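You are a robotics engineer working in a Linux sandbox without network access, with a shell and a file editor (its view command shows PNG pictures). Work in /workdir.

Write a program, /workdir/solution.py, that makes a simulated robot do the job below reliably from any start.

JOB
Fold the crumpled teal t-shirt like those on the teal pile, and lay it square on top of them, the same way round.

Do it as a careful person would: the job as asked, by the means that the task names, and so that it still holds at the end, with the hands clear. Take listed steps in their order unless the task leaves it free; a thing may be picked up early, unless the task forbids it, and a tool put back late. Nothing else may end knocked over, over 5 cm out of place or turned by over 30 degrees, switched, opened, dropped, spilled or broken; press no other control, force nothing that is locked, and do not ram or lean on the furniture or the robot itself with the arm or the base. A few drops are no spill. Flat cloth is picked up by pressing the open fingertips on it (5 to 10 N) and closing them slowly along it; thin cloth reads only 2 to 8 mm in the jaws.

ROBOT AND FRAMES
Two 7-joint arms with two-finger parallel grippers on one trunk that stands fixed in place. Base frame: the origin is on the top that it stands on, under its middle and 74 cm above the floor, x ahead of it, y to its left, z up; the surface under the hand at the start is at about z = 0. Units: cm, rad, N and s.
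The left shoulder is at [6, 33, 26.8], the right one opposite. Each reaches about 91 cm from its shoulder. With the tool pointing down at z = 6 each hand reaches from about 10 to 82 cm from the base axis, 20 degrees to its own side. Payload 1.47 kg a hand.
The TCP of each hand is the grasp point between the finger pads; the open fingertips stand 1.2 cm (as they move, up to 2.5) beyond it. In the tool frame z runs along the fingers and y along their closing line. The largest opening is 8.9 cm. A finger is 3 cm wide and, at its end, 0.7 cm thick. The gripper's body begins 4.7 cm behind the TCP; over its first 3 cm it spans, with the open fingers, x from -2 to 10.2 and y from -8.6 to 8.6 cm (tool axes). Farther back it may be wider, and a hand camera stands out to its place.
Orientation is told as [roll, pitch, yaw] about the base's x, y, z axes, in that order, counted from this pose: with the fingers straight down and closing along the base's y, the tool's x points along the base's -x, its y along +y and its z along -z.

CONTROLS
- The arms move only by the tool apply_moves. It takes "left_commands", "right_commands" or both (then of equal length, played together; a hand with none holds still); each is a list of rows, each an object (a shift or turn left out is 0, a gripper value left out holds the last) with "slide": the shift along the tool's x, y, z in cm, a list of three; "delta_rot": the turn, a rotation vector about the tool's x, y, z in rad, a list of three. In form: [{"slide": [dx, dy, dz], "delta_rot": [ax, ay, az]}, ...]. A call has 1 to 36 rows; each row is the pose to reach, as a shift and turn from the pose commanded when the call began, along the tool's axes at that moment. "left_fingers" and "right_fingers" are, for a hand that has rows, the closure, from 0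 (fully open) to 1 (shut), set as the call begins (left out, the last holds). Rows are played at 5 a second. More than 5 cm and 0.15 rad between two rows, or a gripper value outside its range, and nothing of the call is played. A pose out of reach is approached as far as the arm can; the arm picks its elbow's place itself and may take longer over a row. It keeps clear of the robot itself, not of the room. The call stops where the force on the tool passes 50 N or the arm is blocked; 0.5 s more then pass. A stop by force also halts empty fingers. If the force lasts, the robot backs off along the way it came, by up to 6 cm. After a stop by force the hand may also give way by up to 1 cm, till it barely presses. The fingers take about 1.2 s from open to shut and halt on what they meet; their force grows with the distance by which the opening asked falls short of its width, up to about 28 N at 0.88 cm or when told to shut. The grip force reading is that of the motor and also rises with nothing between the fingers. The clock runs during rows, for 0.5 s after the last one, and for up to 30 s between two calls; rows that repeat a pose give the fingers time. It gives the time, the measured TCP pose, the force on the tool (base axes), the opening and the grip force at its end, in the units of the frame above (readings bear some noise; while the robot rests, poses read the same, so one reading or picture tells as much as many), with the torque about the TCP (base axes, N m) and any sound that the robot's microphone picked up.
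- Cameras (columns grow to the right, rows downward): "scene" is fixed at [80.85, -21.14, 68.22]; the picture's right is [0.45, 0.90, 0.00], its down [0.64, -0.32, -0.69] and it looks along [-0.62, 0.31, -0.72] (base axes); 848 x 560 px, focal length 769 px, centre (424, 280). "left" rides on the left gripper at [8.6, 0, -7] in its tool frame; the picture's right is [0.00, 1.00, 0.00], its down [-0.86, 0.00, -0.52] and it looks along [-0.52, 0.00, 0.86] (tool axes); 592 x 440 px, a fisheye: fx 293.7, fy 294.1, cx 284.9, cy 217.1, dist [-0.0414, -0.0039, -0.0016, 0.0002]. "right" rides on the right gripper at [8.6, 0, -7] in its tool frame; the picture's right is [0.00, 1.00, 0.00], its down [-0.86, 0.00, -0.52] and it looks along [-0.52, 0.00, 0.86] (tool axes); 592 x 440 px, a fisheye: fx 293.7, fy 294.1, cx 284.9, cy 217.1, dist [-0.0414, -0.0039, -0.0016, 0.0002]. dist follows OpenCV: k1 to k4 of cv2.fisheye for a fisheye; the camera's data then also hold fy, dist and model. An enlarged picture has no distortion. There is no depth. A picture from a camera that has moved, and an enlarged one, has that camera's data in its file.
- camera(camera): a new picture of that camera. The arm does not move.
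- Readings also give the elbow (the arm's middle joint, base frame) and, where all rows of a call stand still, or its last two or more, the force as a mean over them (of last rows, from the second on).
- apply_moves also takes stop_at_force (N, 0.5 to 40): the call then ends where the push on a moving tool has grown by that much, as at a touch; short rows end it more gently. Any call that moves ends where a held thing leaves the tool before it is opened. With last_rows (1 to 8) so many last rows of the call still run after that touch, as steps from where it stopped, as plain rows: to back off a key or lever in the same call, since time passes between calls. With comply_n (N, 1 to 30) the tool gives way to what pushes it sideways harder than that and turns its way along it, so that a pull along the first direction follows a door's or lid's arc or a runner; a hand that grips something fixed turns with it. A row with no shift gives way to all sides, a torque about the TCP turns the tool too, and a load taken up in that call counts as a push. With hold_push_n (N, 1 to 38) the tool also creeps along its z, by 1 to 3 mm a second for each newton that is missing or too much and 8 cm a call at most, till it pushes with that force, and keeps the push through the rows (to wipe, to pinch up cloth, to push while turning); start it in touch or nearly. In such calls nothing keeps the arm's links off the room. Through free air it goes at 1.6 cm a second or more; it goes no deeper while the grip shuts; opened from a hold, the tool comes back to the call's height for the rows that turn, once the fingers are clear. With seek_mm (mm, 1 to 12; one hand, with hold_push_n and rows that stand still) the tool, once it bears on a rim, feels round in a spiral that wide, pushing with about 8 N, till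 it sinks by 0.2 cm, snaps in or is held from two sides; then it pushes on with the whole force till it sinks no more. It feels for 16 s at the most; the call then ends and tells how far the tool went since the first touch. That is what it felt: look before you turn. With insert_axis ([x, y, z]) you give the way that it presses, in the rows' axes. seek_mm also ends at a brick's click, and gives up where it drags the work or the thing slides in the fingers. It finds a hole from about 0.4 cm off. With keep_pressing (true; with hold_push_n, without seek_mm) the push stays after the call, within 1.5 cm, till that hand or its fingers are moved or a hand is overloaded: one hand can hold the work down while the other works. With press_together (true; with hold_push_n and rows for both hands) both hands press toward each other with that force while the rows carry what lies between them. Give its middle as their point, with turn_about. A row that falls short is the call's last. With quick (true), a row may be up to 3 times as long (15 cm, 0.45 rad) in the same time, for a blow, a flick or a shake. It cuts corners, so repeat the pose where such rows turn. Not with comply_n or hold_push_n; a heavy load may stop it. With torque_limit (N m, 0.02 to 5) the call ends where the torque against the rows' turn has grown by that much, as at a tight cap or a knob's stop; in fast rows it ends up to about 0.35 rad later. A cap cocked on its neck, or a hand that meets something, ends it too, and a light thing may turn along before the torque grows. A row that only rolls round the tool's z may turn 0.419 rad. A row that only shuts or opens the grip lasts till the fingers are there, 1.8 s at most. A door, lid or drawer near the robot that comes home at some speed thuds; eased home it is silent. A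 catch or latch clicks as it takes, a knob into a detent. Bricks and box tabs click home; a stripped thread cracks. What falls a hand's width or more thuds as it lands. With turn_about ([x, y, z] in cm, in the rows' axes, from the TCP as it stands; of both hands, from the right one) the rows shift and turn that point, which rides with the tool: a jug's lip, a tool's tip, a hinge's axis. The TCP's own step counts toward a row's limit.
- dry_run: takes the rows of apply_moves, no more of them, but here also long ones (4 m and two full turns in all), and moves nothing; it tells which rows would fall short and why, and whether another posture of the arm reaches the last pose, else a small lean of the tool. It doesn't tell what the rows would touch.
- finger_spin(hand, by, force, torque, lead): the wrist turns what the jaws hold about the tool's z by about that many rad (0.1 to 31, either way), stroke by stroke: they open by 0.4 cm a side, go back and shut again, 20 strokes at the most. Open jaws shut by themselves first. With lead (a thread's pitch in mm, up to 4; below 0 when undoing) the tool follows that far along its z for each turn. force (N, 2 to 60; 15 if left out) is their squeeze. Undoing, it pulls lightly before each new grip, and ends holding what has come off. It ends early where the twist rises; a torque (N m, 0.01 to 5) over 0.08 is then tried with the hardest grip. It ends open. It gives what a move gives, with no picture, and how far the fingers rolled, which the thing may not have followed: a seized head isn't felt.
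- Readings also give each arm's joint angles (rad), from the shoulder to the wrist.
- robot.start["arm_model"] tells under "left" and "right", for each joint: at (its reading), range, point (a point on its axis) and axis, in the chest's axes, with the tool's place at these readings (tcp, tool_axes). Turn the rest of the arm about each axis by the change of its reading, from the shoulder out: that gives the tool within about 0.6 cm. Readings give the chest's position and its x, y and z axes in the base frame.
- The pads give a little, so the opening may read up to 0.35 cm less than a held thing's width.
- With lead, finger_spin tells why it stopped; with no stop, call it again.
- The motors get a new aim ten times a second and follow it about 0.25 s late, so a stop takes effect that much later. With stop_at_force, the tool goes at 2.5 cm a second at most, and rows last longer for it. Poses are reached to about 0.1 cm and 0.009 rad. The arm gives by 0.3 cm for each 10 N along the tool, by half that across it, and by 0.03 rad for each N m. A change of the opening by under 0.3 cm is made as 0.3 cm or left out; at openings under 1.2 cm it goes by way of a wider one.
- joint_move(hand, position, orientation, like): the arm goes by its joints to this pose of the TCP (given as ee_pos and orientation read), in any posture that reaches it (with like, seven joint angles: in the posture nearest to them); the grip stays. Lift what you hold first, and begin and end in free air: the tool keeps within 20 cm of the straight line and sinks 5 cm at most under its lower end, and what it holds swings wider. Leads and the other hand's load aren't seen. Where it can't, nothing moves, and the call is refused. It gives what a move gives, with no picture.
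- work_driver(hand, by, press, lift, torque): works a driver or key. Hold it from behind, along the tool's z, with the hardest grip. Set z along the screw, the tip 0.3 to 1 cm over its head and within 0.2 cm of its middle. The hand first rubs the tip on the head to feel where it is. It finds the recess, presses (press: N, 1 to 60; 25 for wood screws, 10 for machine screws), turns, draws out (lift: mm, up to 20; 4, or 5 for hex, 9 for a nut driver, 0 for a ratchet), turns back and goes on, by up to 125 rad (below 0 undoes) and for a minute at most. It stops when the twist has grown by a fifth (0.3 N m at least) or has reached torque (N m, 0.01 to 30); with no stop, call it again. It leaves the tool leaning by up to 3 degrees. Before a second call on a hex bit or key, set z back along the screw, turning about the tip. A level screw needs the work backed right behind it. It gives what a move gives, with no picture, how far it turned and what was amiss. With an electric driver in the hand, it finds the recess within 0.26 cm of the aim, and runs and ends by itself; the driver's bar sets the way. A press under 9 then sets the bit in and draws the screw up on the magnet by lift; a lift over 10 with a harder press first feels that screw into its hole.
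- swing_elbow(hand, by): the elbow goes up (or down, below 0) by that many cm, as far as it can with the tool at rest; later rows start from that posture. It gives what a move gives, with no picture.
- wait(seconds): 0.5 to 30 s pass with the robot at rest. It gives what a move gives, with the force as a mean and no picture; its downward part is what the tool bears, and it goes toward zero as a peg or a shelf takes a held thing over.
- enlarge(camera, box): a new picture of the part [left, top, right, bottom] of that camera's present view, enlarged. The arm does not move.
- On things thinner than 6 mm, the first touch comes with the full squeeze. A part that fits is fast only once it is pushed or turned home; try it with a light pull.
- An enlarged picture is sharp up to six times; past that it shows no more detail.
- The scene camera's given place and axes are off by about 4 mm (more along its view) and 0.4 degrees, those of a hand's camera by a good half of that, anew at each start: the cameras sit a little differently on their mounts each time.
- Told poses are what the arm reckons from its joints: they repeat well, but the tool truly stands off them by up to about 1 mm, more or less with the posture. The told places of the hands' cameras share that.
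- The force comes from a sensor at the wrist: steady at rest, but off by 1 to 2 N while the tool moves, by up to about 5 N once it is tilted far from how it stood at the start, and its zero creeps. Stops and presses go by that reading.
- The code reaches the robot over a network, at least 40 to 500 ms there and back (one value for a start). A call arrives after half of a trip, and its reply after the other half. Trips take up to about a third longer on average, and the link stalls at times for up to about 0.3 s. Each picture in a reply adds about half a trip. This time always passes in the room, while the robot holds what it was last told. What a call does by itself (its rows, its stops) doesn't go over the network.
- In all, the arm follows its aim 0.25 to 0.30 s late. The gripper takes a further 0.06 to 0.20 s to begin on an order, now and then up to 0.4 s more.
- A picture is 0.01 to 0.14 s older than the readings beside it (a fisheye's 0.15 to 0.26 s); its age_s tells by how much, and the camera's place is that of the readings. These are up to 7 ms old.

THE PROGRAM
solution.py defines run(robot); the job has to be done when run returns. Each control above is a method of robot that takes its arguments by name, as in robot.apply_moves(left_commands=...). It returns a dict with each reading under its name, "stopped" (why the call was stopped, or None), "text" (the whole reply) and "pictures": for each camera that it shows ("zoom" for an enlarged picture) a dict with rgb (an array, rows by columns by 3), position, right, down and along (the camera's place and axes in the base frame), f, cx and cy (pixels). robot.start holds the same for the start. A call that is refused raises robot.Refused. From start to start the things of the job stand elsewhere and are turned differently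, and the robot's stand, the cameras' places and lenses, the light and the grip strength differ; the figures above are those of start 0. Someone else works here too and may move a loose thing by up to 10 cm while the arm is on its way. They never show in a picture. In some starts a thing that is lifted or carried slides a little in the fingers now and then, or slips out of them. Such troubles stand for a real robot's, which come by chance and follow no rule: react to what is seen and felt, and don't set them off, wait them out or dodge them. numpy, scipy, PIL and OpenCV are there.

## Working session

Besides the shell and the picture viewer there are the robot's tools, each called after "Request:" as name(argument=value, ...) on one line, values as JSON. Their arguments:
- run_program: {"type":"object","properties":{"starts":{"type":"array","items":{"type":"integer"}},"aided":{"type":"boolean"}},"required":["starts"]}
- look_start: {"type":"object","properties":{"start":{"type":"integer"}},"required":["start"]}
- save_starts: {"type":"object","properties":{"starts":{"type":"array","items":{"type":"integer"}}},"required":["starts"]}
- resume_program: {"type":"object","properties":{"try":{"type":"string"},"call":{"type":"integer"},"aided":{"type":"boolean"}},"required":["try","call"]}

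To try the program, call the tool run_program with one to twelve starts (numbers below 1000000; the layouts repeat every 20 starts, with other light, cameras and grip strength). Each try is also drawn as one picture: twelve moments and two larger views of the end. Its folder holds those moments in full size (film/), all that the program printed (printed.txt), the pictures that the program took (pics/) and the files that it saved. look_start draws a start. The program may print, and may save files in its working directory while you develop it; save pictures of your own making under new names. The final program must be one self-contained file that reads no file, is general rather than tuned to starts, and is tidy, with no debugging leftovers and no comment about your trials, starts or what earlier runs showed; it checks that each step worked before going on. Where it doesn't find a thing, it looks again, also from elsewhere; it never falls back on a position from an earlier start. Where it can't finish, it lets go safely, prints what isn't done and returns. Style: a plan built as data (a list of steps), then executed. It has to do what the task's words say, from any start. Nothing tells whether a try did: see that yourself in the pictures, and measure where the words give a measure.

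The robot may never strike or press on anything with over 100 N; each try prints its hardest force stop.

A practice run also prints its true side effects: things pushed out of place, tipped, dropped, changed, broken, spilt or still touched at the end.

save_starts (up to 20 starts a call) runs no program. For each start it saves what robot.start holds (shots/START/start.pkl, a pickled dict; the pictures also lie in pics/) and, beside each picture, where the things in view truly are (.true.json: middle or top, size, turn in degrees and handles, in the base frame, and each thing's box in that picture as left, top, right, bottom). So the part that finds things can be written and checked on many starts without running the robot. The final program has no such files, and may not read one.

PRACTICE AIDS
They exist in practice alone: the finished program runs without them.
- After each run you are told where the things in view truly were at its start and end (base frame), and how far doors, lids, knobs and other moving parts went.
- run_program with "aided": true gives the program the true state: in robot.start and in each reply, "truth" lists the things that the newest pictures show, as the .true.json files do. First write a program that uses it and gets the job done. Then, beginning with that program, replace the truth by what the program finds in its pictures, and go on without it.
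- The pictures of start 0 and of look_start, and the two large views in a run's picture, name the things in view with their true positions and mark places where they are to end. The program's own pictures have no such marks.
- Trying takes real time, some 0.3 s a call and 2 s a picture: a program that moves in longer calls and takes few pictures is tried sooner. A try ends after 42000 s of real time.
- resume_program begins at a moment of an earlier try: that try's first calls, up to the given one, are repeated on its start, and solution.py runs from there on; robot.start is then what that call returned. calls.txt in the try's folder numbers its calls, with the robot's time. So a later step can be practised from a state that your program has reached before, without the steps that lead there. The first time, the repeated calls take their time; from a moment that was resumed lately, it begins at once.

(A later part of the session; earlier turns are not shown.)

```bash
cd /workdir; cat src/f_job.py; cat w/v.py w/e.py src/dev0.py
```

```text
# ------------------------------------------------------------------ the job
SEARCH = [((45, 34), (45, -14)), ((65, 35), (60, -10)), ((30, 55), (30, -45)), ((55, 60), (55, -45))]
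P = dict(depth=0.7, out=8.0, far_cuff=15.5, far_hem=15.5, tau=0.3, tau2=0.05, drag=1.05, spread=3.0, sweep=1.5, sleeve_b=15, narrow=0.0, over=4.8, stop=3.5)


class Job:
    """What is known of the pile and the shirt."""

    def __init__(self, robot):
        self.arms = Arms(robot)
        self.pile = self.bench = self.blob = self.flat = None

    def see_pile(self, pile):
        """Measure the pile from two places above it."""
        for _ in range(3):
            frame = Frame(pile.frame.origin, pile.frame.u * np.sign(pile.frame.u[0]))
            pics = [self.arms.look({"left": frame.place(a, 4)}, frame)[0] for a in (-5, 5)]
            top = np.median(relief(pics, frame.origin, 7, 1.5)[1])
            blobs = [blob for blob in TopView(pics, top - 0.5).blobs() if blob.print_area > 20]
            if blobs:
                blob = min(blobs, key=lambda blob: np.linalg.norm(blob.middle - frame.origin))
                pile = Pile.of(blob, top)
                if blob.whole:
                    return pile
        raise Trouble("the pile could not be measured")

    def see_shirt(self, middle, half, z=0.6):
        """Look down on both ends of the shirt; look further afield if it isn't wholly in view."""
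        frame = self.bench
        for attempt in range(len(SEARCH) + 2):
            pics = self.arms.look({hand: middle + SIDE[hand] * half * frame.v for hand in HANDS}, frame)
            blobs = TopView(pics, z).blobs(self.pile)
            if blobs and blobs[0].whole:
                self.blob = blobs[0]
                save_pics("look%03d" % self.arms.robot.n, pics)
                return self.blob
            middle = blobs[0].middle if blobs else np.mean(SEARCH[attempt % len(SEARCH)], 0)
        raise Trouble("the shirt was not found")

    def see_flat(self, length):
        middle = (self.flat.frame.place(-15, -length / 2) if self.flat else self.bench.place(-2, -length / 2))
        self.flat = Flat(self.see_shirt(middle, max(length / 2 - 12, 10)), self.bench)
        return self.flat


def survey(job):
    """Find the pile and the heap, and choose the place beside the pile where the folding is done."""
    pics = []
    for hand in HANDS:
        job.arms.unwind(hand)
    for spots in SEARCH:
        pics += job.arms.look(dict(zip(HANDS, np.array(spots, float))), BASE)
        blobs = sorted(TopView(pics, 2).blobs(), key=lambda blob: -blob.print_area * blob.fill)
        if len(blobs) > 1 and blobs[0].print_area > 40:
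            break
    else:
        raise Trouble("the pile and the shirt were not both found")
    pile = job.pile = job.see_pile(Pile.of(blobs[0], 2))
    job.blob = max(blobs[1:], key=lambda blob: blob.area)
    robot = pile.frame.local(BASE.origin)
    job.bench = Frame(pile.frame.place(min(robot[0] + 43.5, pile.length / 2 - 12),
                                       min(robot[1] + 24, -pile.width / 2 - 5.5)), pile.frame.u)
    print("pile", pile, "bench", job.bench)
    return []


def take_cuff(job):
    arms, bench = job.arms, job.bench
    heap = Heap(job.see_shirt(job.blob.middle, 12))
    pics = []
    for a, b in ((5, 0), (0, 2), (-5, 0)):
        spots = {"left": heap.cuff + a * bench.u + b * bench.v}
        arms.hover(spots if pics else {**spots, "right": heap.hem - 30 * bench.v}, bench, 26)
        pics.append(arms.close_up("left", xyz(heap.cuff, 5), 9))
    if not job.blob.still_in(arms.picture("left")):
        raise Moved("the shirt has been moved")
    crest, uphill, height = sleeve_crest(pics, heap.cuff)
    print("cuff", heap.cuff, crest, height, "hem", heap.hem)
    job.heap = heap
    axes = closing_along("left", unit(uphill + 1.7 * heap.inward))
    return [Pinch({"left": (crest + 0.3 * uphill, axes)}, 4.0, height - P["depth"], deeper=0.5, thickest=0.38, shirt=job.blob),
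            Move({"left": [tips_at("left", xyz(crest, height + 6), axes),
                           tips_at("left", xyz(crest - 16 * bench.u + 4 * bench.v, 17.5), axes)]})]


def take_hem(job):
    heap = job.heap
    return [Pinch({"right": (heap.hem, closing_along("right", heap.inward))}, 4.4, 0.3)]


def hang(job):
    arms, bench = job.arms, job.bench
    ends = {"left": bench.place(-6, -9), "right": bench.place(-6, -60)}
    halfway = {"left": xyz(ends["left"], 32), "right": xyz(arms.tips("right")[:2] - 12 * bench.v, 13)}
    return [Move({hand: [tips_at(hand, halfway[hand], arms.pose(hand)[1]),
                         tips_at(hand, xyz(ends[hand], 51.5), bench.axes(hand))] for hand in HANDS}, rest=1),
            Tauten(0.55)]


def span_of(arms):
    return np.linalg.norm(arms.tips("left") - arms.tips("right"))


def check_hang(job):
    print("span", span_of(job.arms))
    if not 48 < span_of(job.arms) < 62:
        raise Trouble("the shirt does not hang by one side")


def descent(bench, ends, heights, skew):
    """Ways that roll the hanging shirt out on the table till the hands are at their ends.

    With a skew, the collar's end comes down first and hangs in under its hand.
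    """
    way = np.array([np.cos(skew), -np.sin(skew)])
    lag = (ends["right"] - ends["left"]) @ way
    nearest = bench.local(BASE.origin)[0] + 16
    ways = {}
    for hand in HANDS:
        ways[hand] = []
        for height in heights:
            height += lag * min(1, height / 25) * (hand == "right")
            a, b = ends[hand] - P["drag"] * height * way
            axes = lean(bench.axes(hand), -SIDE[hand] * bench.v, np.clip((height - 35) / 45, 0, 0.7))
            ways[hand].append(tips_at(hand, xyz(bench.place(max(a, nearest), b), height), axes))
    return ways


def lay_out(job):
    """Lay the shirt down away from the robot, and fold the side that the hands hold back over it."""
    bench, span, out = job.bench, span_of(job.arms) - 1, P["out"]
    ends = {"left": np.array([32.3, -10.8]), "right": np.array([32.3 - out, -10.8 - np.sqrt(span ** 2 - out ** 2)])}
    creases = {"left": P["far_cuff"], "right": P["far_hem"]}
    down, over = descent(bench, ends, (60, 50, 38, 25, 12, 2.5), P["tau"]), {}
    for hand, (a, b) in ends.items():
        over[hand] = arc(hand, bench.place(a, b), bench.place(2 * creases[hand] - a, b), bench.axes(hand), 0.35, (2, 2))
    return [Move({hand: down[hand][:1] for hand in HANDS}, rest=3),
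            Move({hand: down[hand][1:] for hand in HANDS}),
            Move(over, step=3),
            Release()]


def take_far_side(job):
    """Pinch both ends of the folded side and hang the shirt by it, so that curls fall out."""
    flat, bench = job.flat, job.bench
    frame = flat.frame
    hem, shoulder = flat.ends(-2)
    places = {"left": frame.place(-1.2, shoulder - 2), "right": frame.place(-1.2, hem + 2)}
    spots = {hand: (place, lean(frame.axes(hand), -frame.u, 0.15)) for hand, place in places.items()}
    job.shoulder = shoulder - 2 - flat.top
    span = np.linalg.norm(places["left"] - places["right"]) - 1.5
    ends = {"left": np.array([13, job.shoulder]), "right": np.array([13, job.shoulder - span])}
    return [Pinch(spots, 4.0, 0.0, shirt=flat.blob), Move(descent(bench, ends, (10, 30, 50), P["tau2"]), rest=2), Tauten(0.55, (0.5, 0.5))]


def lay_again(job):
    bench, span = job.bench, span_of(job.arms) - 0.5
    ends = {"left": np.array([13, job.shoulder]), "right": np.array([13, job.shoulder - span])}
    down = descent(bench, ends, (48, 38, 25, 12), P["tau2"])
    for hand in HANDS:
        down[hand].append(tips_at(hand, xyz(bench.place(*ends[hand]), 1.5), lean(bench.axes(hand), -bench.u, 0.5)))
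    return [Move(down), Release()]


def check_folded_side(job):
    job.flat = None
    tell(job.see_flat(66))


def check_laid(job):
    job.flat = None
    flat = job.see_flat(66)
    tell(flat)
    if flat.collar() is None or not 58 < flat.length < 74 or flat.blob.print_area > 10:
        raise Trouble("the shirt does not lie spread out face down")


def tell(flat):
    print("flat", flat.frame, "len %.1f" % flat.length, "collar", flat.collar(), "sides", [np.round(flat.sides(b), 1).tolist() for b in np.arange(-6, flat.end, -9)])


def raise_near_side(job):
    """Pinch the near cuff and hem corner, and stand that side up taut over its crease."""
    flat = job.flat
    frame = flat.frame
    width = np.clip(-2 * flat.collar(), job.pile.width - 1, job.pile.width + 0.5) - P["narrow"]
    corner = flat.sides(flat.end + 4)[0]
    places = {"left": flat.sleeve(), "right": np.array([corner + 1, flat.ends(corner + 2)[0] + 2])}
    print("sleeve", places, "width", width)
    flap = {"left": min(15, np.linalg.norm(places["left"] - [-22, flat.top - 5]) - 2), "right": -width - places["right"][0]}
    job.crease, job.flap = -width + 1, flap
    along = {"left": flat.top - 18, "right": places["right"][1]}
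    spots = {hand: (frame.place(*place), lean(frame.axes(hand), frame.u, 0.1)) for hand, place in places.items()}
    up = {hand: [tips_at(hand, xyz(frame.place(*(places[hand] * 0.7 + 0.3 * np.array([-width, along[hand]]))), 0.5 * flap[hand]), frame.axes(hand)),
                 tips_at(hand, xyz(frame.place(-width, along[hand]), 0.8 * flap[hand] + 1), frame.axes(hand))] for hand in HANDS}
    return [Pinch(spots, 4.4, 0.1, shirt=flat.blob), Move(up, step=3), Tauten(0.5, (1.5, 0), 10)]


def fold_near_side(job):
    frame, over = job.flat.frame, {}
    for hand in HANDS:
        b = frame.local(job.arms.tips(hand)[:2])[1]
        over[hand] = arc(hand, frame.place(job.crease - job.flap[hand] - 1, b), frame.place(job.crease + job.flap[hand], b), frame.axes(hand), 0.5, (1.5, 1.5))[4:]
    return [Move(over, step=3), Release()]


def check_strip(job):
    flat = job.see_flat(66)
    tell(flat)


def fold_up_hem(job):
    flat = job.flat
    frame = flat.frame
    b = flat.end + 3
    near, far = flat.sides(b)
    end = 2 * (flat.top - job.pile.length + 0.5 - P["over"]) - b
    middle, half = np.mean(flat.sides(end)), (far - near) / 2 - 1.2
    spots, over = {}, {}
    for hand in HANDS:
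        start = frame.place((near + far) / 2 - SIDE[hand] * half, b)
        spots[hand] = start, lean(frame.axes(hand), SIDE[hand] * frame.u, 0.1)
        over[hand] = arc(hand, start, frame.place(middle - SIDE[hand] * half, end), frame.axes(hand),
                         0.2 if hand == "left" else 0, (0.3, 3.5), 0.75)
    approach = {"left": [tips_at("left", xyz(spots["left"][0] + 35 * frame.v, 22), frame.axes("left"))],
                "right": [tips_at("right", xyz(spots["right"][0], 22), frame.axes("right"))]}
    return [Move(approach, 4.0), Pinch(spots, 4.0, 0.0, shirt=flat.blob), Move(over, step=4), Release()]


def check_packet(job):
    flat = job.see_flat(35)
    tell(flat)


def carry(job):
    """Lift the packet by its fold, turn its collar to the pile's, and lay it down face up."""
    flat, arms = job.flat, job.arms
    frame = flat.frame
    arms.hover({"right": frame.place(0, flat.end - 10)}, frame)
    pile = job.pile = job.see_pile(job.pile)
    near, far = flat.sides(flat.end + 3)
    across = {"left": near + 2.3, "right": far - 2.3}
    places = {hand: frame.place(a, flat.ends(a)[0] + 1.6) for hand, a in across.items()}
    middle, half = sum(places.values()) / 2, (far - near) / 2 - 2.3

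    def pair(centre, height, forward):
        """Both hands' poses astride a place, as they face a level direction."""
        return {hand: tips_at(hand, xyz(centre + SIDE[hand] * half * left_of(forward), height),
                              upright(heading(forward) + SIDE[hand] * np.pi / 2)) for hand in HANDS}

    def through(*pairs):
        return {hand: [poses[hand] for poses in pairs] for hand in HANDS}

    u, v, fold = pile.frame.u, frame.v, pile.length / 2
    spots = {hand: (places[hand], lean(pair(middle, 5, v)[hand][1], v, 0.25)) for hand in HANDS}
    spots = {hand: (places[hand], lean(upright(heading(v) + SIDE[hand] * np.pi / 2), v, 0.25)) for hand in HANDS}
    above = pile.frame.place(fold - 37.6, 0)
    lift = through(pair(middle + 2 * v, 10, v), pair(middle + 14 * v, 28, v), pair(middle + 20 * v, 40, unit(3 * v + u)),
                   pair((middle + above) / 2 + 2 * u, 42, unit(v + 3 * u)), pair(above, 41, u))
    path = [(35.6, 37), (29.6, 32), (19.6, 23), (9.6, 14), (P["stop"] + 1.5, 9.5), (P["stop"], 7.5)]
    lay = []
    for short, height in path:
        while not reaches("right", xyz(pile.frame.place(fold - short, -half), height), pile.frame.axes("right")):
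            short += 0.25
        lay.append(pair(pile.frame.place(fold - short, 0), height + pile.top - 3.2, u))
    return [Move({"left": [tips_at("left", xyz(places["left"] + 15 * v, 24), upright(heading(v) + 0.8))],
                  "right": [tips_at("right", xyz(places["right"], 24), upright(heading(v) - np.pi / 2))]}, 5.5),
            Pinch(spots, 5.5, 0.1, shirt=flat.blob),
            Move(lift, rest=6), Move(through(*lay), step=3), Release()]


def check_pile(job):
    arms = job.arms
    arms.move({"right": [(xyz(job.bench.place(2, -28), 32), job.bench.axes("right"))]})
    pile = job.see_pile(job.pile)
    print("end", pile)


PLAN = [(survey, None), (take_cuff, None), (take_hem, None), (hang, check_hang), (lay_out, check_folded_side),
        (take_far_side, None), (lay_again, check_laid), (raise_near_side, None), (fold_near_side, check_strip), (fold_up_hem, check_packet), (carry, check_pile)]


def vary():
    P["tau"] = [0.22, 0.33][START % 2]
    P["tau2"] = [0.0, 0.08][START // 2 % 2]
    del PLAN[9:]
    print("P", P)
def run(robot):
    np.set_printoptions(precision=2, suppress=True, legacy="1.25")
    robot = Spy(robot); job = Job(robot); vary()
    try:
        for plan, check in PLAN:
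            for attempt in range(3):
                try:
                    print("==", plan.__name__); job.arms.run(plan(job)); break
                except Moved as e:
                    print("MOVED", e); job.arms.run([Release()])
            robot.camera(camera="scene")
            if check: check(job)
            truth(robot)
    except Trouble as e:
        print("TROUBLE", e); builtins.print("TROUBLE", plan.__name__, e); robot.camera(camera="scene")
# ---- development harness
import os, re, time, builtins, json
START = int((re.findall(r"start(\d+)", os.getcwd()) or [0])[0])
_log = open("log.txt", "a")
def print(*a, **k):
    builtins.print(*a, file=_log); _log.flush()
class Spy:
    def __init__(s, r): s.r = r; s.start = r.start; s.Refused = r.Refused; s.t0 = time.time(); s.n = 0; s.truth = {}; s.note(r.start)
    def note(s, l):
        for t in l.get("truth") or []: s.truth.setdefault(t["name"], {}); s.truth[t["name"]][t["centre"][2] > 2.5 if "folded" in t["name"] else 0] = t
    def __getattr__(s, name):
        def call(**k):
            l = getattr(s.r, name)(**k); s.n += 1; s.note(l)
            if name in ("apply_moves", "joint_move", "wait", "swing_elbow"):
                extra = [x for x in l["text"].split("\n") if not x.startswith(("t:", "left_", "right_", "chest", "left joints", "right joints"))]
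                f = lambda v, n=1: ",".join(f"{x:.{n}f}" for x in v)
                print(f"#{s.n} t={l['t']:.0f} {name[:5]}", " | ".join(
                    f"{f(l[h+'_ee_pos'])} o{f(l[h+'_orientation'],2)} F{f(l[h+'_ft_force'])} w{l[h+'_gripper_width']} g{l[h+'_grip_force']:.0f} j{f(l[h+'_joint angles'][4:])}" for h in HANDS), *[e[:260] for e in extra])
            return l
        return call
def truth(robot, tag=""):
    t = robot.truth.get("teal t-shirt", {}).get(0); p = robot.truth.get("folded teal t-shirt", {}).get(True)
    if t: print("   TRUTH", tag, t["own_corners"], "neck", t["neck"], "open", t["lies_open"], "top", t["top_z"], "pile", p and (p["centre"], p["yaw"]))
def save_pics(name, pics):
    import pickle; pickle.dump(pics, open(name + ".pkl", "wb"))
```

```bash
cd /workdir; cat src/d_see.py src/e_read.py; cat w/lk.py w/st.py w/mont.py w/base.py; ls w runs | head -100
```

```text
# ------------------------------------------------------------------ pictures
CELL = 0.2                                     # cm per cell of a top view


def project(pic, points):
    """Pixel places of base-frame points; those out of view land far outside."""
    d = np.asarray(points, float) - pic["position"]
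    x, y, z = d @ pic["right"], d @ pic["down"], d @ pic["along"]
    if pic.get("model") == "fisheye":
        r = np.hypot(x, y) + 1e-9
        angle = np.arctan2(r, z)
        scale, hidden = angle * np.polyval([*pic["dist"][::-1], 1], angle ** 2) / r, angle > 0.95
    else:
        scale, hidden = 1 / np.maximum(z, 1), z < 1
    u = pic["cx"] + pic["f"] * x * scale
    v = pic["cy"] + pic.get("fy", pic["f"]) * y * scale
    return np.where(hidden, -1e4, u).astype("f4"), np.where(hidden, -1e4, v).astype("f4")


def free_of_hand(pic):
    """The part of a hand camera's picture that its own open gripper leaves free."""
    v, u = np.indices(pic["rgb"].shape[:2])
    across, down = abs(u - pic["cx"]) / pic["f"], (v - pic["cy"]) / pic["f"]
    finger = (across > 0.28) & (down > 0.1 + np.maximum(across - 0.55, 0) * 1.7)
    return ~finger & (down < 0.52)


def cells(low, high, size):
    return np.dstack(np.meshgrid(np.arange(low[0], high[0], size), np.arange(low[1], high[1], size), indexing="ij"))


def at_height(xy, z):
    return np.concatenate([xy, np.full_like(xy[..., :1], z)], -1)


def colours(rgb):
    """Where a picture is teal, where it has the print's yellow, and its brightness."""
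    r, g, b = np.moveaxis(np.log(cv2.GaussianBlur(rgb.astype("f4"), (0, 0), 0.7) + 6), 2, 0)
    return (g - r > 0.38) & (b - r > 0.22), np.minimum(r, g) - b > 0.7, g


class TopView:
    """Pictures laid on a level plane, each place taken from the camera most nearly above it."""
    LOW, HIGH = np.array([-20.0, -85.0]), np.array([115.0, 90.0])

    def __init__(self, pics, z):
        self.xy = cells(self.LOW, self.HIGH, CELL)
        slant = np.full(self.xy.shape[:2], np.inf)
        self.rgb = np.zeros(slant.shape + (3,), "u1")
        for pic in pics:
            u, v = project(pic, at_height(self.xy, z))
            off = np.linalg.norm(self.xy - pic["position"][:2], axis=2) / (pic["position"][2] - z)
            better = (cv2.remap(free_of_hand(pic).astype("u1"), u, v, cv2.INTER_NEAREST) > 0) & (off < slant)
            slant[better] = off[better]
            self.rgb[better] = cv2.remap(pic["rgb"], u, v, cv2.INTER_CUBIC, borderMode=cv2.BORDER_REPLICATE)[better]
        self.seen = np.isfinite(slant)
        self.teal, self.yellow, _ = colours(self.rgb)

    def blobs(self, pile=None):
        """The teal things in view, largest first, leaving out the pile if it is given."""
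        teal = self.teal & ~pile.covers(self.xy, 2.5) if pile else self.teal
        near_teal = cv2.morphologyEx(teal.astype("u1"), cv2.MORPH_CLOSE, disc(4)) > 0
        cloth = teal | (near_teal & cv2.dilate(self.yellow.astype("u1"), disc(0.8)).astype(bool))
        cloth = cv2.morphologyEx(cloth.astype("u1"), cv2.MORPH_OPEN, disc(0.2))
        cloth = cv2.morphologyEx(cloth, cv2.MORPH_CLOSE, disc(0.6))
        contours, _ = cv2.findContours(cloth, cv2.RETR_EXTERNAL, cv2.CHAIN_APPROX_NONE)
        found = [Blob(self, contour) for contour in contours if cv2.contourArea(contour) * CELL ** 2 > 120]
        return sorted(found, key=lambda blob: -blob.area)


def disc(radius):
    return cv2.getStructuringElement(cv2.MORPH_ELLIPSE, (2 * round(radius / CELL) + 1,) * 2)


class Blob:
    """One teal thing in a top view."""

    def __init__(self, view, contour):
        self.contour = contour
        self.mask = cv2.drawContours(np.zeros(view.seen.shape, "u1"), [contour], 0, 1, cv2.FILLED)
        self.outline = view.LOW + contour[:, 0, ::-1] * CELL
        self.points = view.xy[self.mask > 0]
        self.core = view.xy[cv2.erode(self.mask, disc(1.8)) > 0]
        self.print = view.xy[(self.mask > 0) & view.yellow]
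        self.middle = self.points.mean(0)
        self.area = len(self.points) * CELL ** 2
        self.print_area = len(self.print) * CELL ** 2
        self.whole = view.seen[cv2.dilate(self.mask, disc(0.6)) > 0].all()
        self.box = cv2.boxPoints(cv2.minAreaRect(self.outline.astype("f4"))).astype(float)
        self.fill = self.area / np.prod(np.linalg.norm(self.box[1:3] - self.box[:2], axis=1))

    def still_in(self, pic):
        """Whether a new picture shows no bare table where this lay."""
        teal, yellow, bright = colours(pic["rgb"])
        if not teal.any():
            return False
        bare = ~teal & ~yellow & (bright > np.median(bright[teal]))
        bare = cv2.erode(bare.astype("u1"), np.ones((5, 5))) & free_of_hand(pic)
        u, v = project(pic, at_height(self.core, 0.5))
        close = np.linalg.norm(self.core - pic["position"][:2], axis=1) < 22
        return CELL ** 2 * (close & (map_coordinates(bare, [v, u], order=0) > 0)).sum() < 15

    def notches(self):
        """The outline's bays, deepest first, as (depth, shore from rim to rim, index of the bottom)."""
        hull = np.sort(cv2.convexHull(self.contour, returnPoints=False)[:, 0])
        bays = []
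        for i, j in zip(hull, np.roll(hull, -1)):
            shore = np.roll(self.outline, -i, 0)[:(j - i) % len(self.outline) + 1]
            if np.linalg.norm(shore[-1] - shore[0]) > 1:
                depth = abs((shore - shore[0]) @ left_of(unit(shore[-1] - shore[0])))
                bays.append((depth.max(), shore, depth.argmax()))
        return sorted(bays, key=lambda bay: -bay[0])


def relief(pics, middle, half, blur):
    """Heights around a place from the parallax between pictures: (places, heights)."""
    size, levels = 0.125, np.arange(-1, 13, 0.2)
    xy = cells(middle - half, middle + half, size)

    def smooth(image, cm):
        return cv2.GaussianBlur(image, (0, 0), cm / size)

    greys = [cv2.GaussianBlur(np.log(pic["rgb"].astype("f4").sum(2) + 20), (0, 0), 1) for pic in pics]
    match = []
    for z in levels:
        laid = [cv2.remap(grey, *project(pic, at_height(xy, z)), cv2.INTER_LINEAR) for pic, grey in zip(pics, greys)]
        laid = [image - smooth(image, 0.5) for image in laid]
        laid = [image / np.sqrt(smooth(image ** 2, 0.5) + 1e-5) for image in laid]
        match.append(smooth(sum(a * b for i, a in enumerate(laid) for b in laid[:i]), blur))
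    return xy, cv2.medianBlur(levels[np.argmax(match, 0)].astype("f4"), 5)


# ------------------------------------------------------------------ shapes
@dataclass
class Pile:
    frame: Frame                               # at its middle; u runs from the collar to the fold
    length: float
    width: float
    top: float

    @classmethod
    def of(cls, blob, top):
        short, long = sorted(np.diff(blob.box[:3], axis=0), key=np.linalg.norm)
        middle = blob.box.mean(0)
        u = unit(long) * np.sign((blob.middle - middle) @ long)        # the collar's end is the emptier one
        return cls(Frame(middle, u), np.linalg.norm(long), np.linalg.norm(short), top)

    def covers(self, xy, margin):
        return (abs(self.frame.local(xy)) < np.array([self.length, self.width]) / 2 + margin).all(-1)


class Heap:
    """The crumpled shirt: its axis from the collar's end, the hem corner, and roughly the cuff."""

    def __init__(self, blob):
        depth, shore, bottom = blob.notches()[0]
        if depth < 2.5 or not blob.print_area:
            raise Trouble("no hem corner shows on the heap")
        axis = np.linalg.eigh(np.cov(blob.points.T))[1][:, 1]
        self.axis = axis * np.sign((blob.middle - blob.print.mean(0)) @ axis)
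        if shore[0] @ self.axis > shore[-1] @ self.axis:
            shore, bottom = shore[::-1], len(shore) - 1 - bottom
        across = left_of(self.axis)
        self.inward = across * np.sign((blob.middle - shore[bottom]) @ across)
        tongue = shore[bottom:]
        tip = tongue[np.argmax(tongue @ (-self.axis - 0.7 * self.inward))]
        self.hem = tip + 0.7 * self.axis
        self.cuff = self.hem - 0.9 * self.axis + 10.6 * self.inward


def sleeve_crest(pics, near):
    """The steep edge of the sleeve that lies on the heap: (place, uphill direction, height)."""
    xy, heights = relief(pics, near, 6, 0.35)
    size = xy[1, 0, 0] - xy[0, 0, 0]
    slope = np.dstack(np.gradient(cv2.GaussianBlur(heights, (0, 0), 0.5 / size)))
    uphill = unit(slope[np.linalg.norm(xy - near, axis=2) < 2.5].mean(0))
    steps = np.arange(-3, 4, 0.1)
    band = near + steps[:, None, None] * uphill + np.linspace(-1.5, 1.5, 7)[:, None] * left_of(uphill)
    profile = np.median(map_coordinates(heights, np.moveaxis((band - xy[0, 0]) / size, 2, 0), order=1), 1)
    rise = profile[10:] - profile[:-10]
    foot = np.argmax(rise[:-10])
    if rise[foot] < 1:
        raise Trouble("no sleeve shows on the heap")
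    return near + steps[foot + 5] * uphill, uphill, profile[foot:foot + 20].max()


class Flat:
    """The edges of the spread or folded shirt, in a frame that runs along its far side."""

    def __init__(self, blob, bench):
        self.blob = blob
        self.set_frame(bench)
        along = np.arange(self.end + 4, self.top - 7)
        if len(along) < 8:
            raise Trouble("the shirt is bunched up")
        slope, offset = np.polyfit(along, [self.sides(b)[1] for b in along], 1)
        self.set_frame(Frame(bench.place(offset + slope * self.top, self.top), unit(bench.u - slope * bench.v)))
        self.length = self.top - self.end

    def set_frame(self, frame):
        self.frame, self.points = frame, frame.local(self.blob.points)
        self.end, self.top = np.percentile(self.points[:, 1], 1), self.points[:, 1].max()

    def sides(self, b):
        across = self.points[abs(self.points[:, 1] - b) < 0.5, 0]
        return across.min(), across.max()

    def ends(self, a):
        along = self.points[abs(self.points[:, 0] - a) < 0.5, 1]
        return along.min(), along.max()

    def sleeve(self):
        """A place near the cuff of the sleeve on the near side."""
        side = np.median([self.sides(b)[0] for b in np.arange(self.end + 18, self.end + 28)])
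        out = self.points[(self.points[:, 0] < side - 1.5) & (self.points[:, 1] > self.end + 30)]
        if len(out) * CELL ** 2 < 8:
            return np.array([self.sides(self.top - 18)[0] + 1.5, self.top - 18])
        far = np.linalg.norm(out - [-14, self.top], axis=1)
        return out[far > far.max() - 5.5].mean(0)

    def collar(self):
        """Where across the frame the dip of the neck lies, or None."""
        for depth, shore, _ in self.blob.notches():
            rims = self.frame.local(shore[[0, -1]])
            if depth > 1 and rims[:, 1].min() > self.top - 4 and 10 < np.ptp(rims[:, 0]) < 20:
                return rims[:, 0].mean()
        return None


"""lk.py K[,K] runs...: top view of the K-th saved look"""
exec(open('/workdir/w/base.py').read())
from vis import grid
ims=[]; lo,hi=(8,-58),(70,32)
for r in sys.argv[2:]:
    fs=sorted(glob.glob(f'{r}/look*.pkl'))
    for k in sys.argv[1].split(','):
        try: ps=pickle.load(open(fs[int(k)],'rb'))
        except IndexError: continue
        for p in ps:
            tl=colours(p['rgb'])[0]
            if tl.sum()>500: p['rgb']=np.clip(p['rgb']*(np.array([65,145,130])/np.median(p['rgb'][tl],0)),0,255).astype('u1')
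        c=Canvas(TopView(ps,0.6),lo,hi); c.im=grid(c.im,(lo[0],hi[0]),(lo[1],hi[1]),5); c.text(os.path.basename(r)+' '+k,30); ims.append(c.im)
mont(ims,'/workdir/w/o.jpg',(6 if len(ims)>12 else 4) if len(ims)>4 else 2,(215 if len(ims)>12 else 280) if len(ims)>4 else 450)
"""st.py STAGE ROWS runs...: compact log rows of a stage"""
import sys,re
stage,rows=sys.argv[1],sys.argv[2]
for r in sys.argv[3:]:
    t=open(r+'/log.txt').read()
    for part in t.split('== ')[1:]:
        if not part.startswith(stage): continue
        L=[l for l in part.split('\n') if l.startswith('#')]
        out=[]
        for k in (range(len(L)) if rows=='all' else map(int,rows.split(','))):
            try: l=L[k]
            except IndexError: continue
            m=re.findall(r'([-\d.]+),([-\d.]+),([-\d.]+) o\S+ F[-\d.]+,([-\d.]+),([-\d.]+) w([\d.]+) g(\d+)',l)
            out.append(' '.join(f'({float(x):.0f},{float(y):.0f},{z}) F{float(fz):.0f} w{w} g{g}' for x,y,z,fy,fz,w,g in m)+(' REACH' if 'reach' in l else '')+(' STOP' if 'stopped' in l else ''))
        print(r.split('start')[1],len(L),' / '.join(out))
import sys, cv2, numpy as np
def mont(paths, out, cols=3, h=None):
    ims = [cv2.imread(p) if isinstance(p, str) else p for p in paths]
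    h = h or min(592, max(i.shape[0] for i in ims))
    o = []
    for p, i in zip(paths, ims):
        i = cv2.resize(i, (int(i.shape[1]*h/i.shape[0]), h), interpolation=cv2.INTER_AREA)
        if isinstance(p, str): cv2.putText(i, p.split('/')[-1][:-4], (4, 16), 0, 0.55, (0, 0, 255), 2)
        o.append(i)
    rows = [np.hstack(o[k:k+cols]) for k in range(0, len(o), cols)]
    W = max(r.shape[1] for r in rows)
    cv2.imwrite(out, np.vstack([np.pad(r, ((0, 0), (0, W-r.shape[1]), (0, 0))) for r in rows]), [cv2.IMWRITE_JPEG_QUALITY, 88])
if __name__ == '__main__':
    mont(sys.argv[3:], '/workdir/w/o.jpg', int(sys.argv[1]), int(sys.argv[2]))
import sys, glob, pickle, os
sys.path.insert(0, '/workdir/w')
for f in sorted(glob.glob('/workdir/src/[a-z]_*.py')): exec(compile(open(f).read(), f, 'exec'))
from mont import mont
def pk(run, name): return pickle.load(open(f'/workdir/runs/{run}/{name}.pkl', 'rb'))
class Canvas:
    def __init__(s, view, lo, hi, k=1):
        i0, j0 = ((np.array(lo) - view.LOW) / CELL).astype(int); i1, j1 = ((np.array(hi) - view.LOW) / CELL).astype(int)
        s.lo = view.LOW + np.array([i0, j0]) * CELL; s.k = k / CELL
        s.im = cv2.resize(np.ascontiguousarray(view.rgb[i0:i1, j0:j1, ::-1]), None, fx=k, fy=k)
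    def px(s, p): return tuple(int(round(x)) for x in ((np.array(p)[:2] - s.lo) * s.k)[::-1])
    def dot(s, p, c=(0, 0, 255), m=0): cv2.drawMarker(s.im, s.px(p), c, m, 8, 1)
    def line(s, pts, c=(255, 255, 255), closed=True): cv2.polylines(s.im, [np.array([s.px(p) for p in pts], 'i4')], closed, c, 1)
    def text(s, t, y=14): cv2.putText(s.im, t, (3, y), 0, 0.45, (0, 0, 255), 1)
runs:
002_start1
003_start0
004_start0
005_start10
005_start2
005_start7
006_start2
007_start10
008_start10
008_start110
008_start130
008_start30
008_start50
008_start70
008_start90
009_start10
010_start10
010_start12
010_start17
010_start5
011_start10
011_start110
011_start30
011_start50
011_start70
011_start90
012_start30
013_start30
014_start30
015_start30
016_start30
017_start30
018_start20
018_start21
018_start22
018_start23
018_start24
018_start25
018_start26
018_start27
018_start28
018_start29
018_start31
018_start32
019_start33
019_start34
019_start35
019_start36
019_start38
019_start39
019_start40
019_start41
019_start42
019_start43
019_start44
019_start47
020_start46
020_start48
020_start49
020_start51
020_start52
020_start53
020_start54
020_start55
020_start60
020_start61
020_start62
020_start67

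w:
base.py
e.py
lib0.py
lk.py
m_left.jpg
m_right.jpg
m_scene.jpg
mont.py
o.jpg
o1.jpg
o2.jpg
ov.py
pv.py
see.py
st.py
t1.py
tv.py
v.py
vis.py
```

View /workdir/start0/pics/000_scene.png

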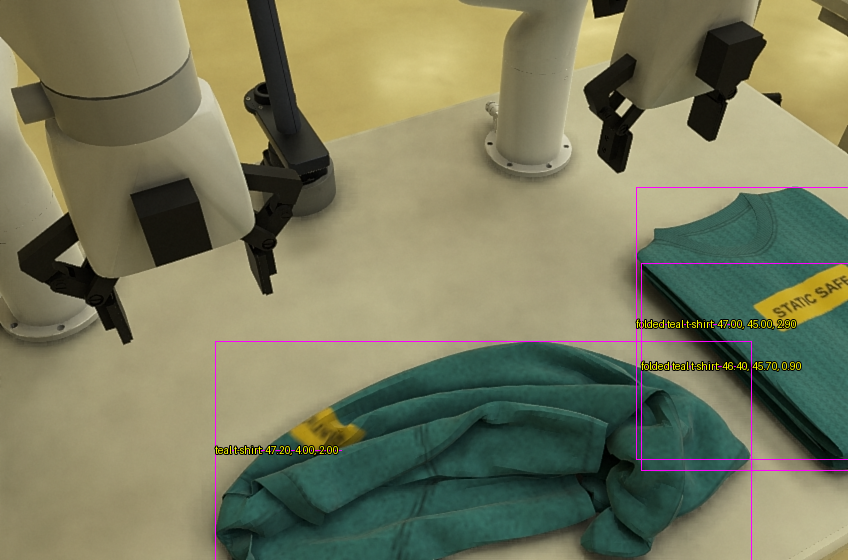

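```bash
cd /workdir; python3 w/lk.py 1,2 runs/020_*; ls runs/020_start46 runs/020_start46/film; cat runs/020_start46/log.txt | cut -c1-200 | tail -30
```

```text
runs/020_start46:
calls.txt
film
film.png
log.txt
look013.pkl
look046.pkl
look064.pkl
look080.pkl
pics
printed.txt
solution.py

runs/020_start46/film:
00_0s.png
01_12s.png
02_25s.png
03_37s.png
04_42s.png
05_51s.png
06_60s.png
07_74s.png
08_84s.png
09_101s.png
10_108s.png
11_111s.png
#51 t=70 apply 56.3,21.8,2.9 o0.14,-0.00,1.58 F-0.5,-0.4,2.9 w0.4 g24 j0.6,1.0,-1.7 | 57.0,-36.6,3.0 o-0.14,0.00,-1.57 F0.5,-0.2,6.0 w0.35 g24 j0.2,0.9,-1.8
#52 t=74 apply 16.1,25.1,52.3 o0.00,0.33,1.57 F0.0,-0.2,-0.7 w0.4 g24 j0.0,2.0,-0.6 | 15.9,-33.5,56.5 o-0.00,0.43,-1.56 F-0.4,0.4,-0.9 w0.32 g24 j0.2,2.3,-1.3
#53 t=75 apply 16.1,25.5,52.3 o0.00,0.33,1.57 F-0.1,-0.3,-0.7 w0.4 g24 j0.0,2.0,-0.6 | 15.9,-34.0,56.5 o-0.00,0.43,-1.56 F0.0,0.6,-0.4 w0.32 g23 j0.2,2.3,-1.3
#54 t=76 apply 16.1,26.0,52.3 o0.00,0.33,1.57 F0.0,-0.5,-0.7 w0.4 g24 j-0.0,2.0,-0.6 | 15.8,-34.5,56.5 o-0.00,0.43,-1.56 F-0.1,0.6,-0.6 w0.32 g24 j0.2,2.3,-1.3
#55 t=77 apply 16.1,26.5,52.4 o0.00,0.33,1.57 F0.1,-0.6,-0.9 w0.4 g24 j-0.0,2.0,-0.6 | 15.9,-35.0,56.5 o-0.00,0.43,-1.56 F0.2,0.9,-0.4 w0.32 g24 j0.2,2.3,-1.3
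#56 t=78 apply 16.1,27.1,52.3 o0.00,0.33,1.57 F0.1,-1.1,-0.8 w0.4 g24 j-0.0,2.1,-0.6 | 15.8,-35.5,56.5 o-0.00,0.43,-1.56 F-0.1,1.0,-0.6 w0.32 g24 j0.2,2.3,-1.3
   TRUTH  [[11.0, -36.2, 47.2], [19.8, -37.4, 22.4], [17.1, 11.0, 3.9], [13.3, 15.8, 32.0]] neck [15.5, 27.5, 38.1] open 0.12 top 57.3 pile ([47.0, 45.0, 2.9], 91.0)
== lay_again
#58 t=84 apply 57.8,19.9,3.8 o0.50,0.01,1.58 F-0.3,-0.3,0.0 w0.35 g24 j0.6,1.6,-1.7 | 57.9,-40.5,3.9 o-0.50,-0.00,-1.57 F-0.2,0.5,-0.4 w0.32 g24 j0.3,1.5,-1.9
#59 t=86 apply 57.8,19.9,3.8 o0.50,0.01,1.58 F-0.2,-0.1,0.2 w3.07 g0 j0.6,1.6,-1.7 | 57.8,-40.5,3.8 o-0.50,-0.00,-1.57 F0.2,0.5,-0.4 w3.12 g0 j0.3,1.5,-1.9
#60 t=87 apply 59.6,19.9,15.4 o0.50,0.01,1.58 F-0.3,-0.1,-0.4 w3.07 g0 j0.6,1.9,-1.6 | 59.7,-40.6,15.3 o-0.50,-0.00,-1.57 F-0.4,0.5,-1.0 w3.12 g0 j0.3,1.8,-1.9
#62 t=90 apply 41.5,17.6,38.0 o0.00,0.34,1.57 F0.0,0.0,-0.4 w8.88 g0 j0.0,1.4,-1.1 | 41.6,-35.8,38.0 o-0.00,0.35,-1.57 F-0.1,0.0,0.1 w8.83 g0 j0.1,1.6,-1.7
flat Frame(origin=array([57.72, 23.8 ]), u=array([ 1.  , -0.01])) len 65.5 collar -12.314738335122152 sides [[-33.3, 0.7], [-40.2, 0.2], [-39.9, -0.3], [-35.6, -0.2], [-35.2, -0.2], [-34.3, -0.1], [-3
   TRUTH  [[47.8, -43.5, 1.2], [28.8, -42.6, 0.2], [17.2, 6.8, 0.3], [36.5, 11.2, 1.0]] neck [45.2, 22.4, 0.2] open 0.67 top 3.8 pile ([47.0, 45.0, 2.9], 91.0)
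== raise_near_side
sleeve {'left': array([-39.04, -22.7 ]), 'right': array([-30.  , -64.65])} width 27.19999885559082
#65 t=94 apply 18.4,1.3,7.7 o-0.10,0.01,1.57 F0.0,-0.1,0.0 w4.35 g0 j-0.2,0.5,-0.2 | 27.4,-40.7,7.8 o-0.09,0.07,-1.58 F0.0,-0.2,0.0 w4.4 g0 j-0.4,0.8,-1.7
#68 t=96 apply 18.3,1.4,2.8 o-0.10,0.00,1.57 F-0.3,0.2,1.1 w4.4 g0 j-0.3,0.4,-0.1 | 27.5,-40.9,2.9 o-0.09,0.07,-1.58 F0.0,0.2,3.9 w4.4 g0 j-0.3,0.5,-1.7
#69 t=97 apply 18.3,1.3,2.9 o-0.10,0.00,1.55 F0.8,-0.2,4.2 w0.48 g10 j-0.3,0.4,-0.1 | 27.4,-40.7,2.8 o-0.09,0.06,-1.58 F0.8,-0.2,6.1 w0.24 g24 j-0.4,0.5,-1.7
#70 t=98 apply 18.3,1.3,2.9 o-0.10,0.00,1.56 F0.4,-0.2,4.1 w0.4 g24 j-0.3,0.4,-0.1 | 27.4,-40.7,2.8 o-0.09,0.06,-1.58 F0.4,0.0,6.0 w0.24 g24 j-0.4,0.5,-1.7
#71 t=101 apply 30.3,6.1,15.3 o0.01,0.00,1.56 F-0.3,-1.7,-0.6 w0.4 g24 j-0.1,0.9,-0.7 | 29.9,-40.5,5.6 o-0.01,0.01,-1.58 F-0.2,1.8,0.3 w0.24 g24 j-0.4,0.6,-1.6
#72 t=102 apply 30.3,7.5,15.3 o0.01,0.00,1.56 F-0.1,-3.5,-0.9 w0.4 g23 j-0.1,0.9,-0.7 | 29.8,-40.5,5.5 o-0.01,0.01,-1.58 F0.0,3.6,0.6 w0.24 g24 j-0.4,0.6,-1.6
   TRUTH  [[46.2, -42.4, 1.2], [29.7, -42.3, 2.8], [27.0, 9.0, 11.4], [36.1, 10.8, 1.0]] neck [44.6, 22.0, 0.2] open 0.53 top 15.8 pile ([47.0, 45.0, 2.9], 91.0)
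== fold_near_side
#74 t=104 apply 47.5,7.3,3.8 o0.50,-0.00,1.56 F-0.9,-3.6,0.9 w0.4 g24 j0.4,1.3,-1.4 | 35.1,-40.4,3.7 o-0.50,0.00,-1.58 F1.4,4.5,0.4 w0.24 g24 j0.0,1.0,-1.8
#75 t=107 apply 47.5,7.3,3.7 o0.50,-0.00,1.56 F-0.4,0.2,0.7 w3.12 g0 j0.4,1.3,-1.4 | 35.1,-40.5,3.8 o-0.49,0.00,-1.58 F0.0,0.6,-0.3 w3.12 g0 j0.0,1.0,-1.8
#76 t=108 apply 49.5,7.5,15.2 o0.50,-0.00,1.57 F-0.3,-0.1,0.1 w3.12 g0 j0.3,1.6,-1.3 | 36.9,-40.6,15.3 o-0.50,-0.00,-1.58 F0.4,0.5,-0.6 w3.12 g0 j-0.1,1.4,-1.7
#78 t=110 apply 42.5,17.7,38.0 o0.00,0.35,1.57 F0.1,0.2,0.0 w8.88 g0 j0.2,1.4,-1.3 | 42.6,-35.6,38.0 o-0.00,0.35,-1.57 F-0.1,-0.1,0.1 w8.88 g0 j0.2,1.6,-1.7
flat Frame(origin=array([57.8, 23.6]), u=array([ 1.  , -0.02])) len 64.4 collar -12.902069368051817 sides [[-25.5, 0.1], [-24.9, -0.1], [-23.3, -0.1], [-21.8, 0.1], [-23.0, 0.2], [-24.6, 0.0], [-25.2,
   TRUTH  [[46.0, -42.2, 1.2], [34.0, -40.1, 1.9], [42.2, 9.9, 2.7], [36.1, 10.8, 0.5]] neck [44.7, 22.0, 0.2] open 0.45 top 5.2 pile ([47.0, 45.0, 2.9], 91.0)
```

View /workdir/w/o.jpg

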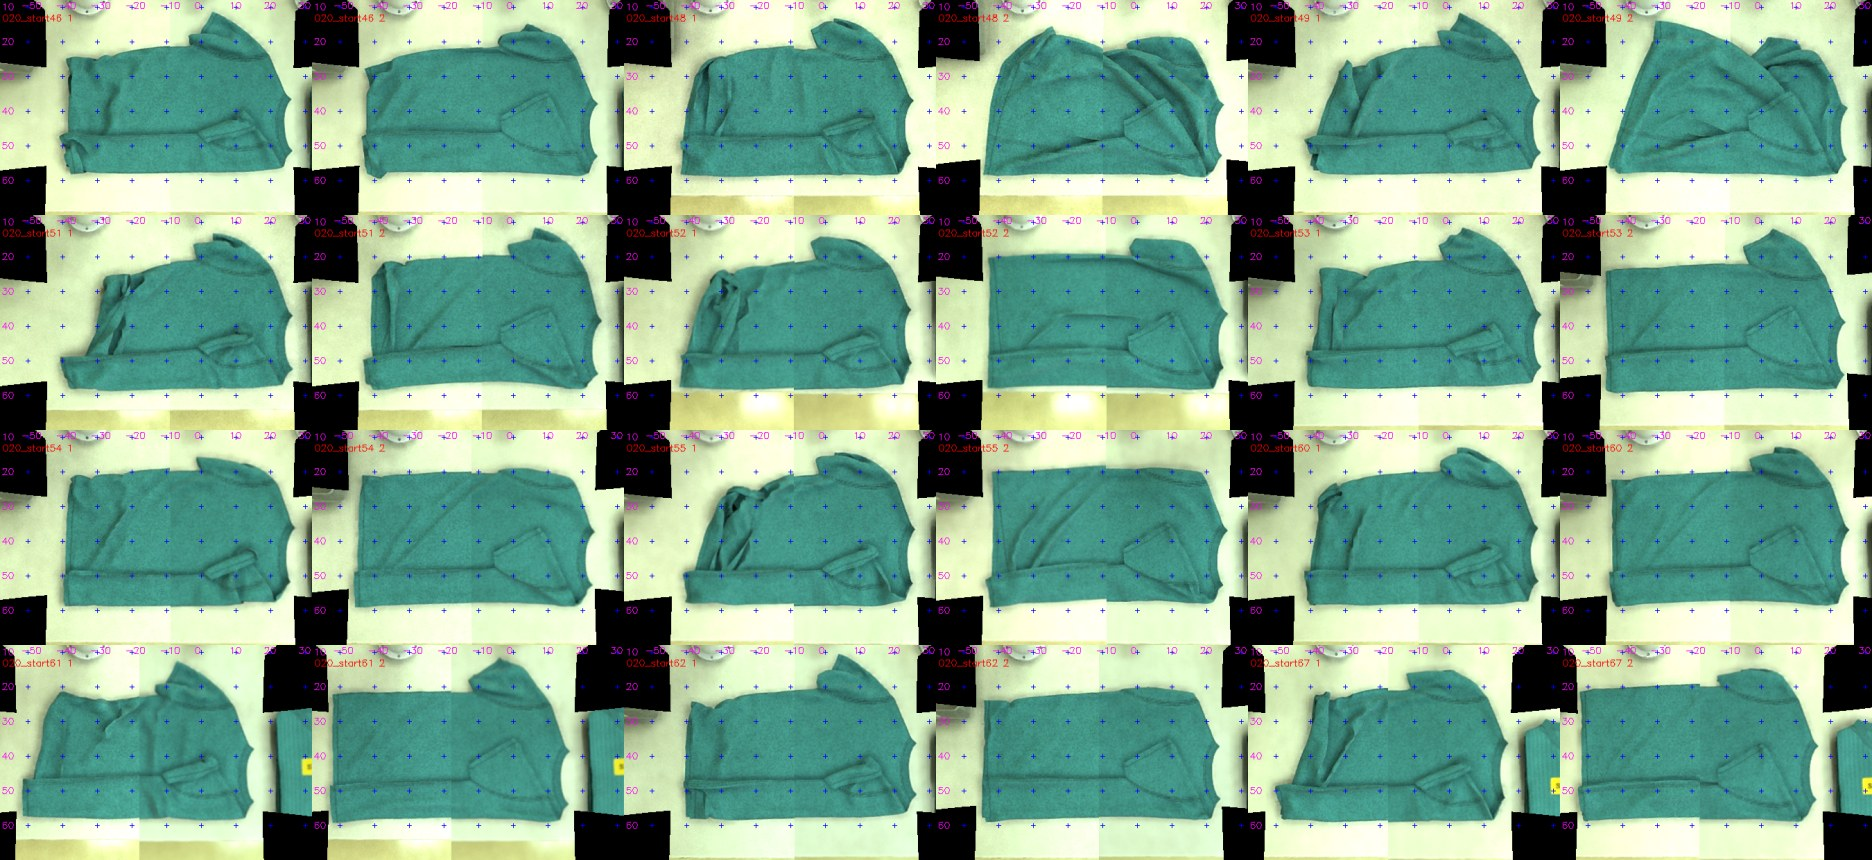

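```bash
cd /workdir; for r in runs/020_*; do echo -n "${r##*start}: "; grep '^flat' $r/log.txt | sed -E 's/.*u=array\(\[[^,]*, *([-0-9. ]*)\]\)\) len ([0-9.]+) collar ([-0-9A-Za-z.]{4,5})[0-9]* sides.*/u\1 L\2 c\3/' | tr '\n' '|'; echo; done; python3 w/st.py take_far_side 2,3 runs/020_*
```

```text
46: u0.01 L63.5 c-13.1|u-0.01 L65.5 c-12.3|u-0.02 L64.4 c-12.9|
48: u0.01 L64.5 c-13.1|u-0. L66.4 c-12.4|u-0.01 L65.7 c-12.6|
49: u0.02 L63.7 c-12.9|u-0.02 L64.7 c-11.8|u-0.07 L64.7 c-12.3|
51: u0.02 L62.9 c-12.5|u0. L65.2 c-10.2|u-0.01 L65.2 c-11.3|
52: u0.01 L63.6 c-14.7|u-0.02 L67.4 c-13.5|u-0.02 L66.0 c-13.7|
53: u0.02 L64.7 c-12.3|u0.02 L67.3 c-10.6|u0.01 L66.1 c-11.1|
54: u0.02 L64.8 c-13.5|u0.01 L67.0 c-12.4|u-0.01 L65.3 c-12.9|
55: u-0.02 L62.7 c-14.0|u0. L66.7 c-12.1|u-0. L66.2 c-12.6|
60: u0.01 L64.0 c-13.7|u0. L67.0 c-12.5|u-0.01 L65.6 c-13.3|
61: u-0.02 L63.5 c-12.5|u-0.01 L67.0 c-11.7|u-0.04 L66.0 c-12.1|
62: u0.02 L65.1 c-13.0|u0.01 L66.8 c-12.5|u-0.01 L65.7 c-13.2|
67: u0. L63.0 c-14.0|u-0.01 L66.9 c-13.0|u-0.03 L64.7 c-13.7|
46 8 (56,22,2.9) F3 w0.4 g24 (57,-37,3.0) F6 w0.35 g24 / (16,25,52.3) F-1 w0.4 g24 (16,-34,56.5) F-1 w0.32 g24
48 8 (57,20,2.9) F3 w0.4 g28 (58,-39,2.8) F3 w0.29 g28 / (16,20,52.1) F-1 w0.4 g28 (16,-40,52.1) F-1 w0.24 g28
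49 8 (56,22,2.9) F3 w0.4 g27 (57,-37,2.9) F4 w0.27 g28 / (16,21,52.0) F-1 w0.4 g28 (16,-39,52.0) F-0 w0.23 g27
51 7 (56,22,2.8) F3 w0.41 g28 (58,-36,3.0) F5 w0.41 g28 / (16,25,52.1) F-1 w0.41 g28 (16,-33,56.4) F-1 w0.35 g28
52 8 (57,21,3.0) F3 w0.4 g28 (57,-40,2.9) F3 w0.32 g28 / (16,21,52.1) F-1 w0.4 g28 (16,-39,52.2) F-1 w0.29 g28
53 8 (56,22,2.8) F4 w0.39 g25 (57,-38,3.0) F4 w0.53 g25 / (16,21,52.0) F-1 w0.39 g25 (16,-40,52.0) F-1 w0.45 g25
54 10 (57,21,2.8) F3 w0.43 g20 (58,-37,2.9) F5 w0.36 g20 / (16,23,52.1) F-1 w0.4 g20 (16,-35,56.6) F-0 w0.36 g20
55 8 (58,21,2.9) F3 w0.32 g28 (57,-38,2.9) F3 w0.35 g28 / (16,25,52.0) F-1 w0.32 g28 (16,-33,56.7) F-1 w0.32 g28
60 7 (57,21,2.9) F3 w0.36 g28 (57,-39,2.9) F3 w0.48 g28 / (16,20,52.0) F-0 w0.36 g28 (16,-39,52.1) F-1 w0.48 g28
61 8 (57,11,2.9) F4 w0.38 g29 (56,-49,2.9) F3 w0.38 g28 / (16,12,52.1) F-1 w0.35 g28 (16,-48,52.2) F-1 w0.38 g28
62 9 (56,22,2.9) F4 w0.4 g25 (57,-38,2.9) F6 w0.32 g25 / (16,25,52.0) F-1 w0.4 g24 (16,-35,56.6) F-1 w0.32 g25
67 8 (58,12,2.8) F2 w0.4 g20 (58,-46,2.9) F4 w0.48 g20 / (16,15,52.1) F-0 w0.36 g20 (16,-42,56.6) F-1 w0.48 g20
```

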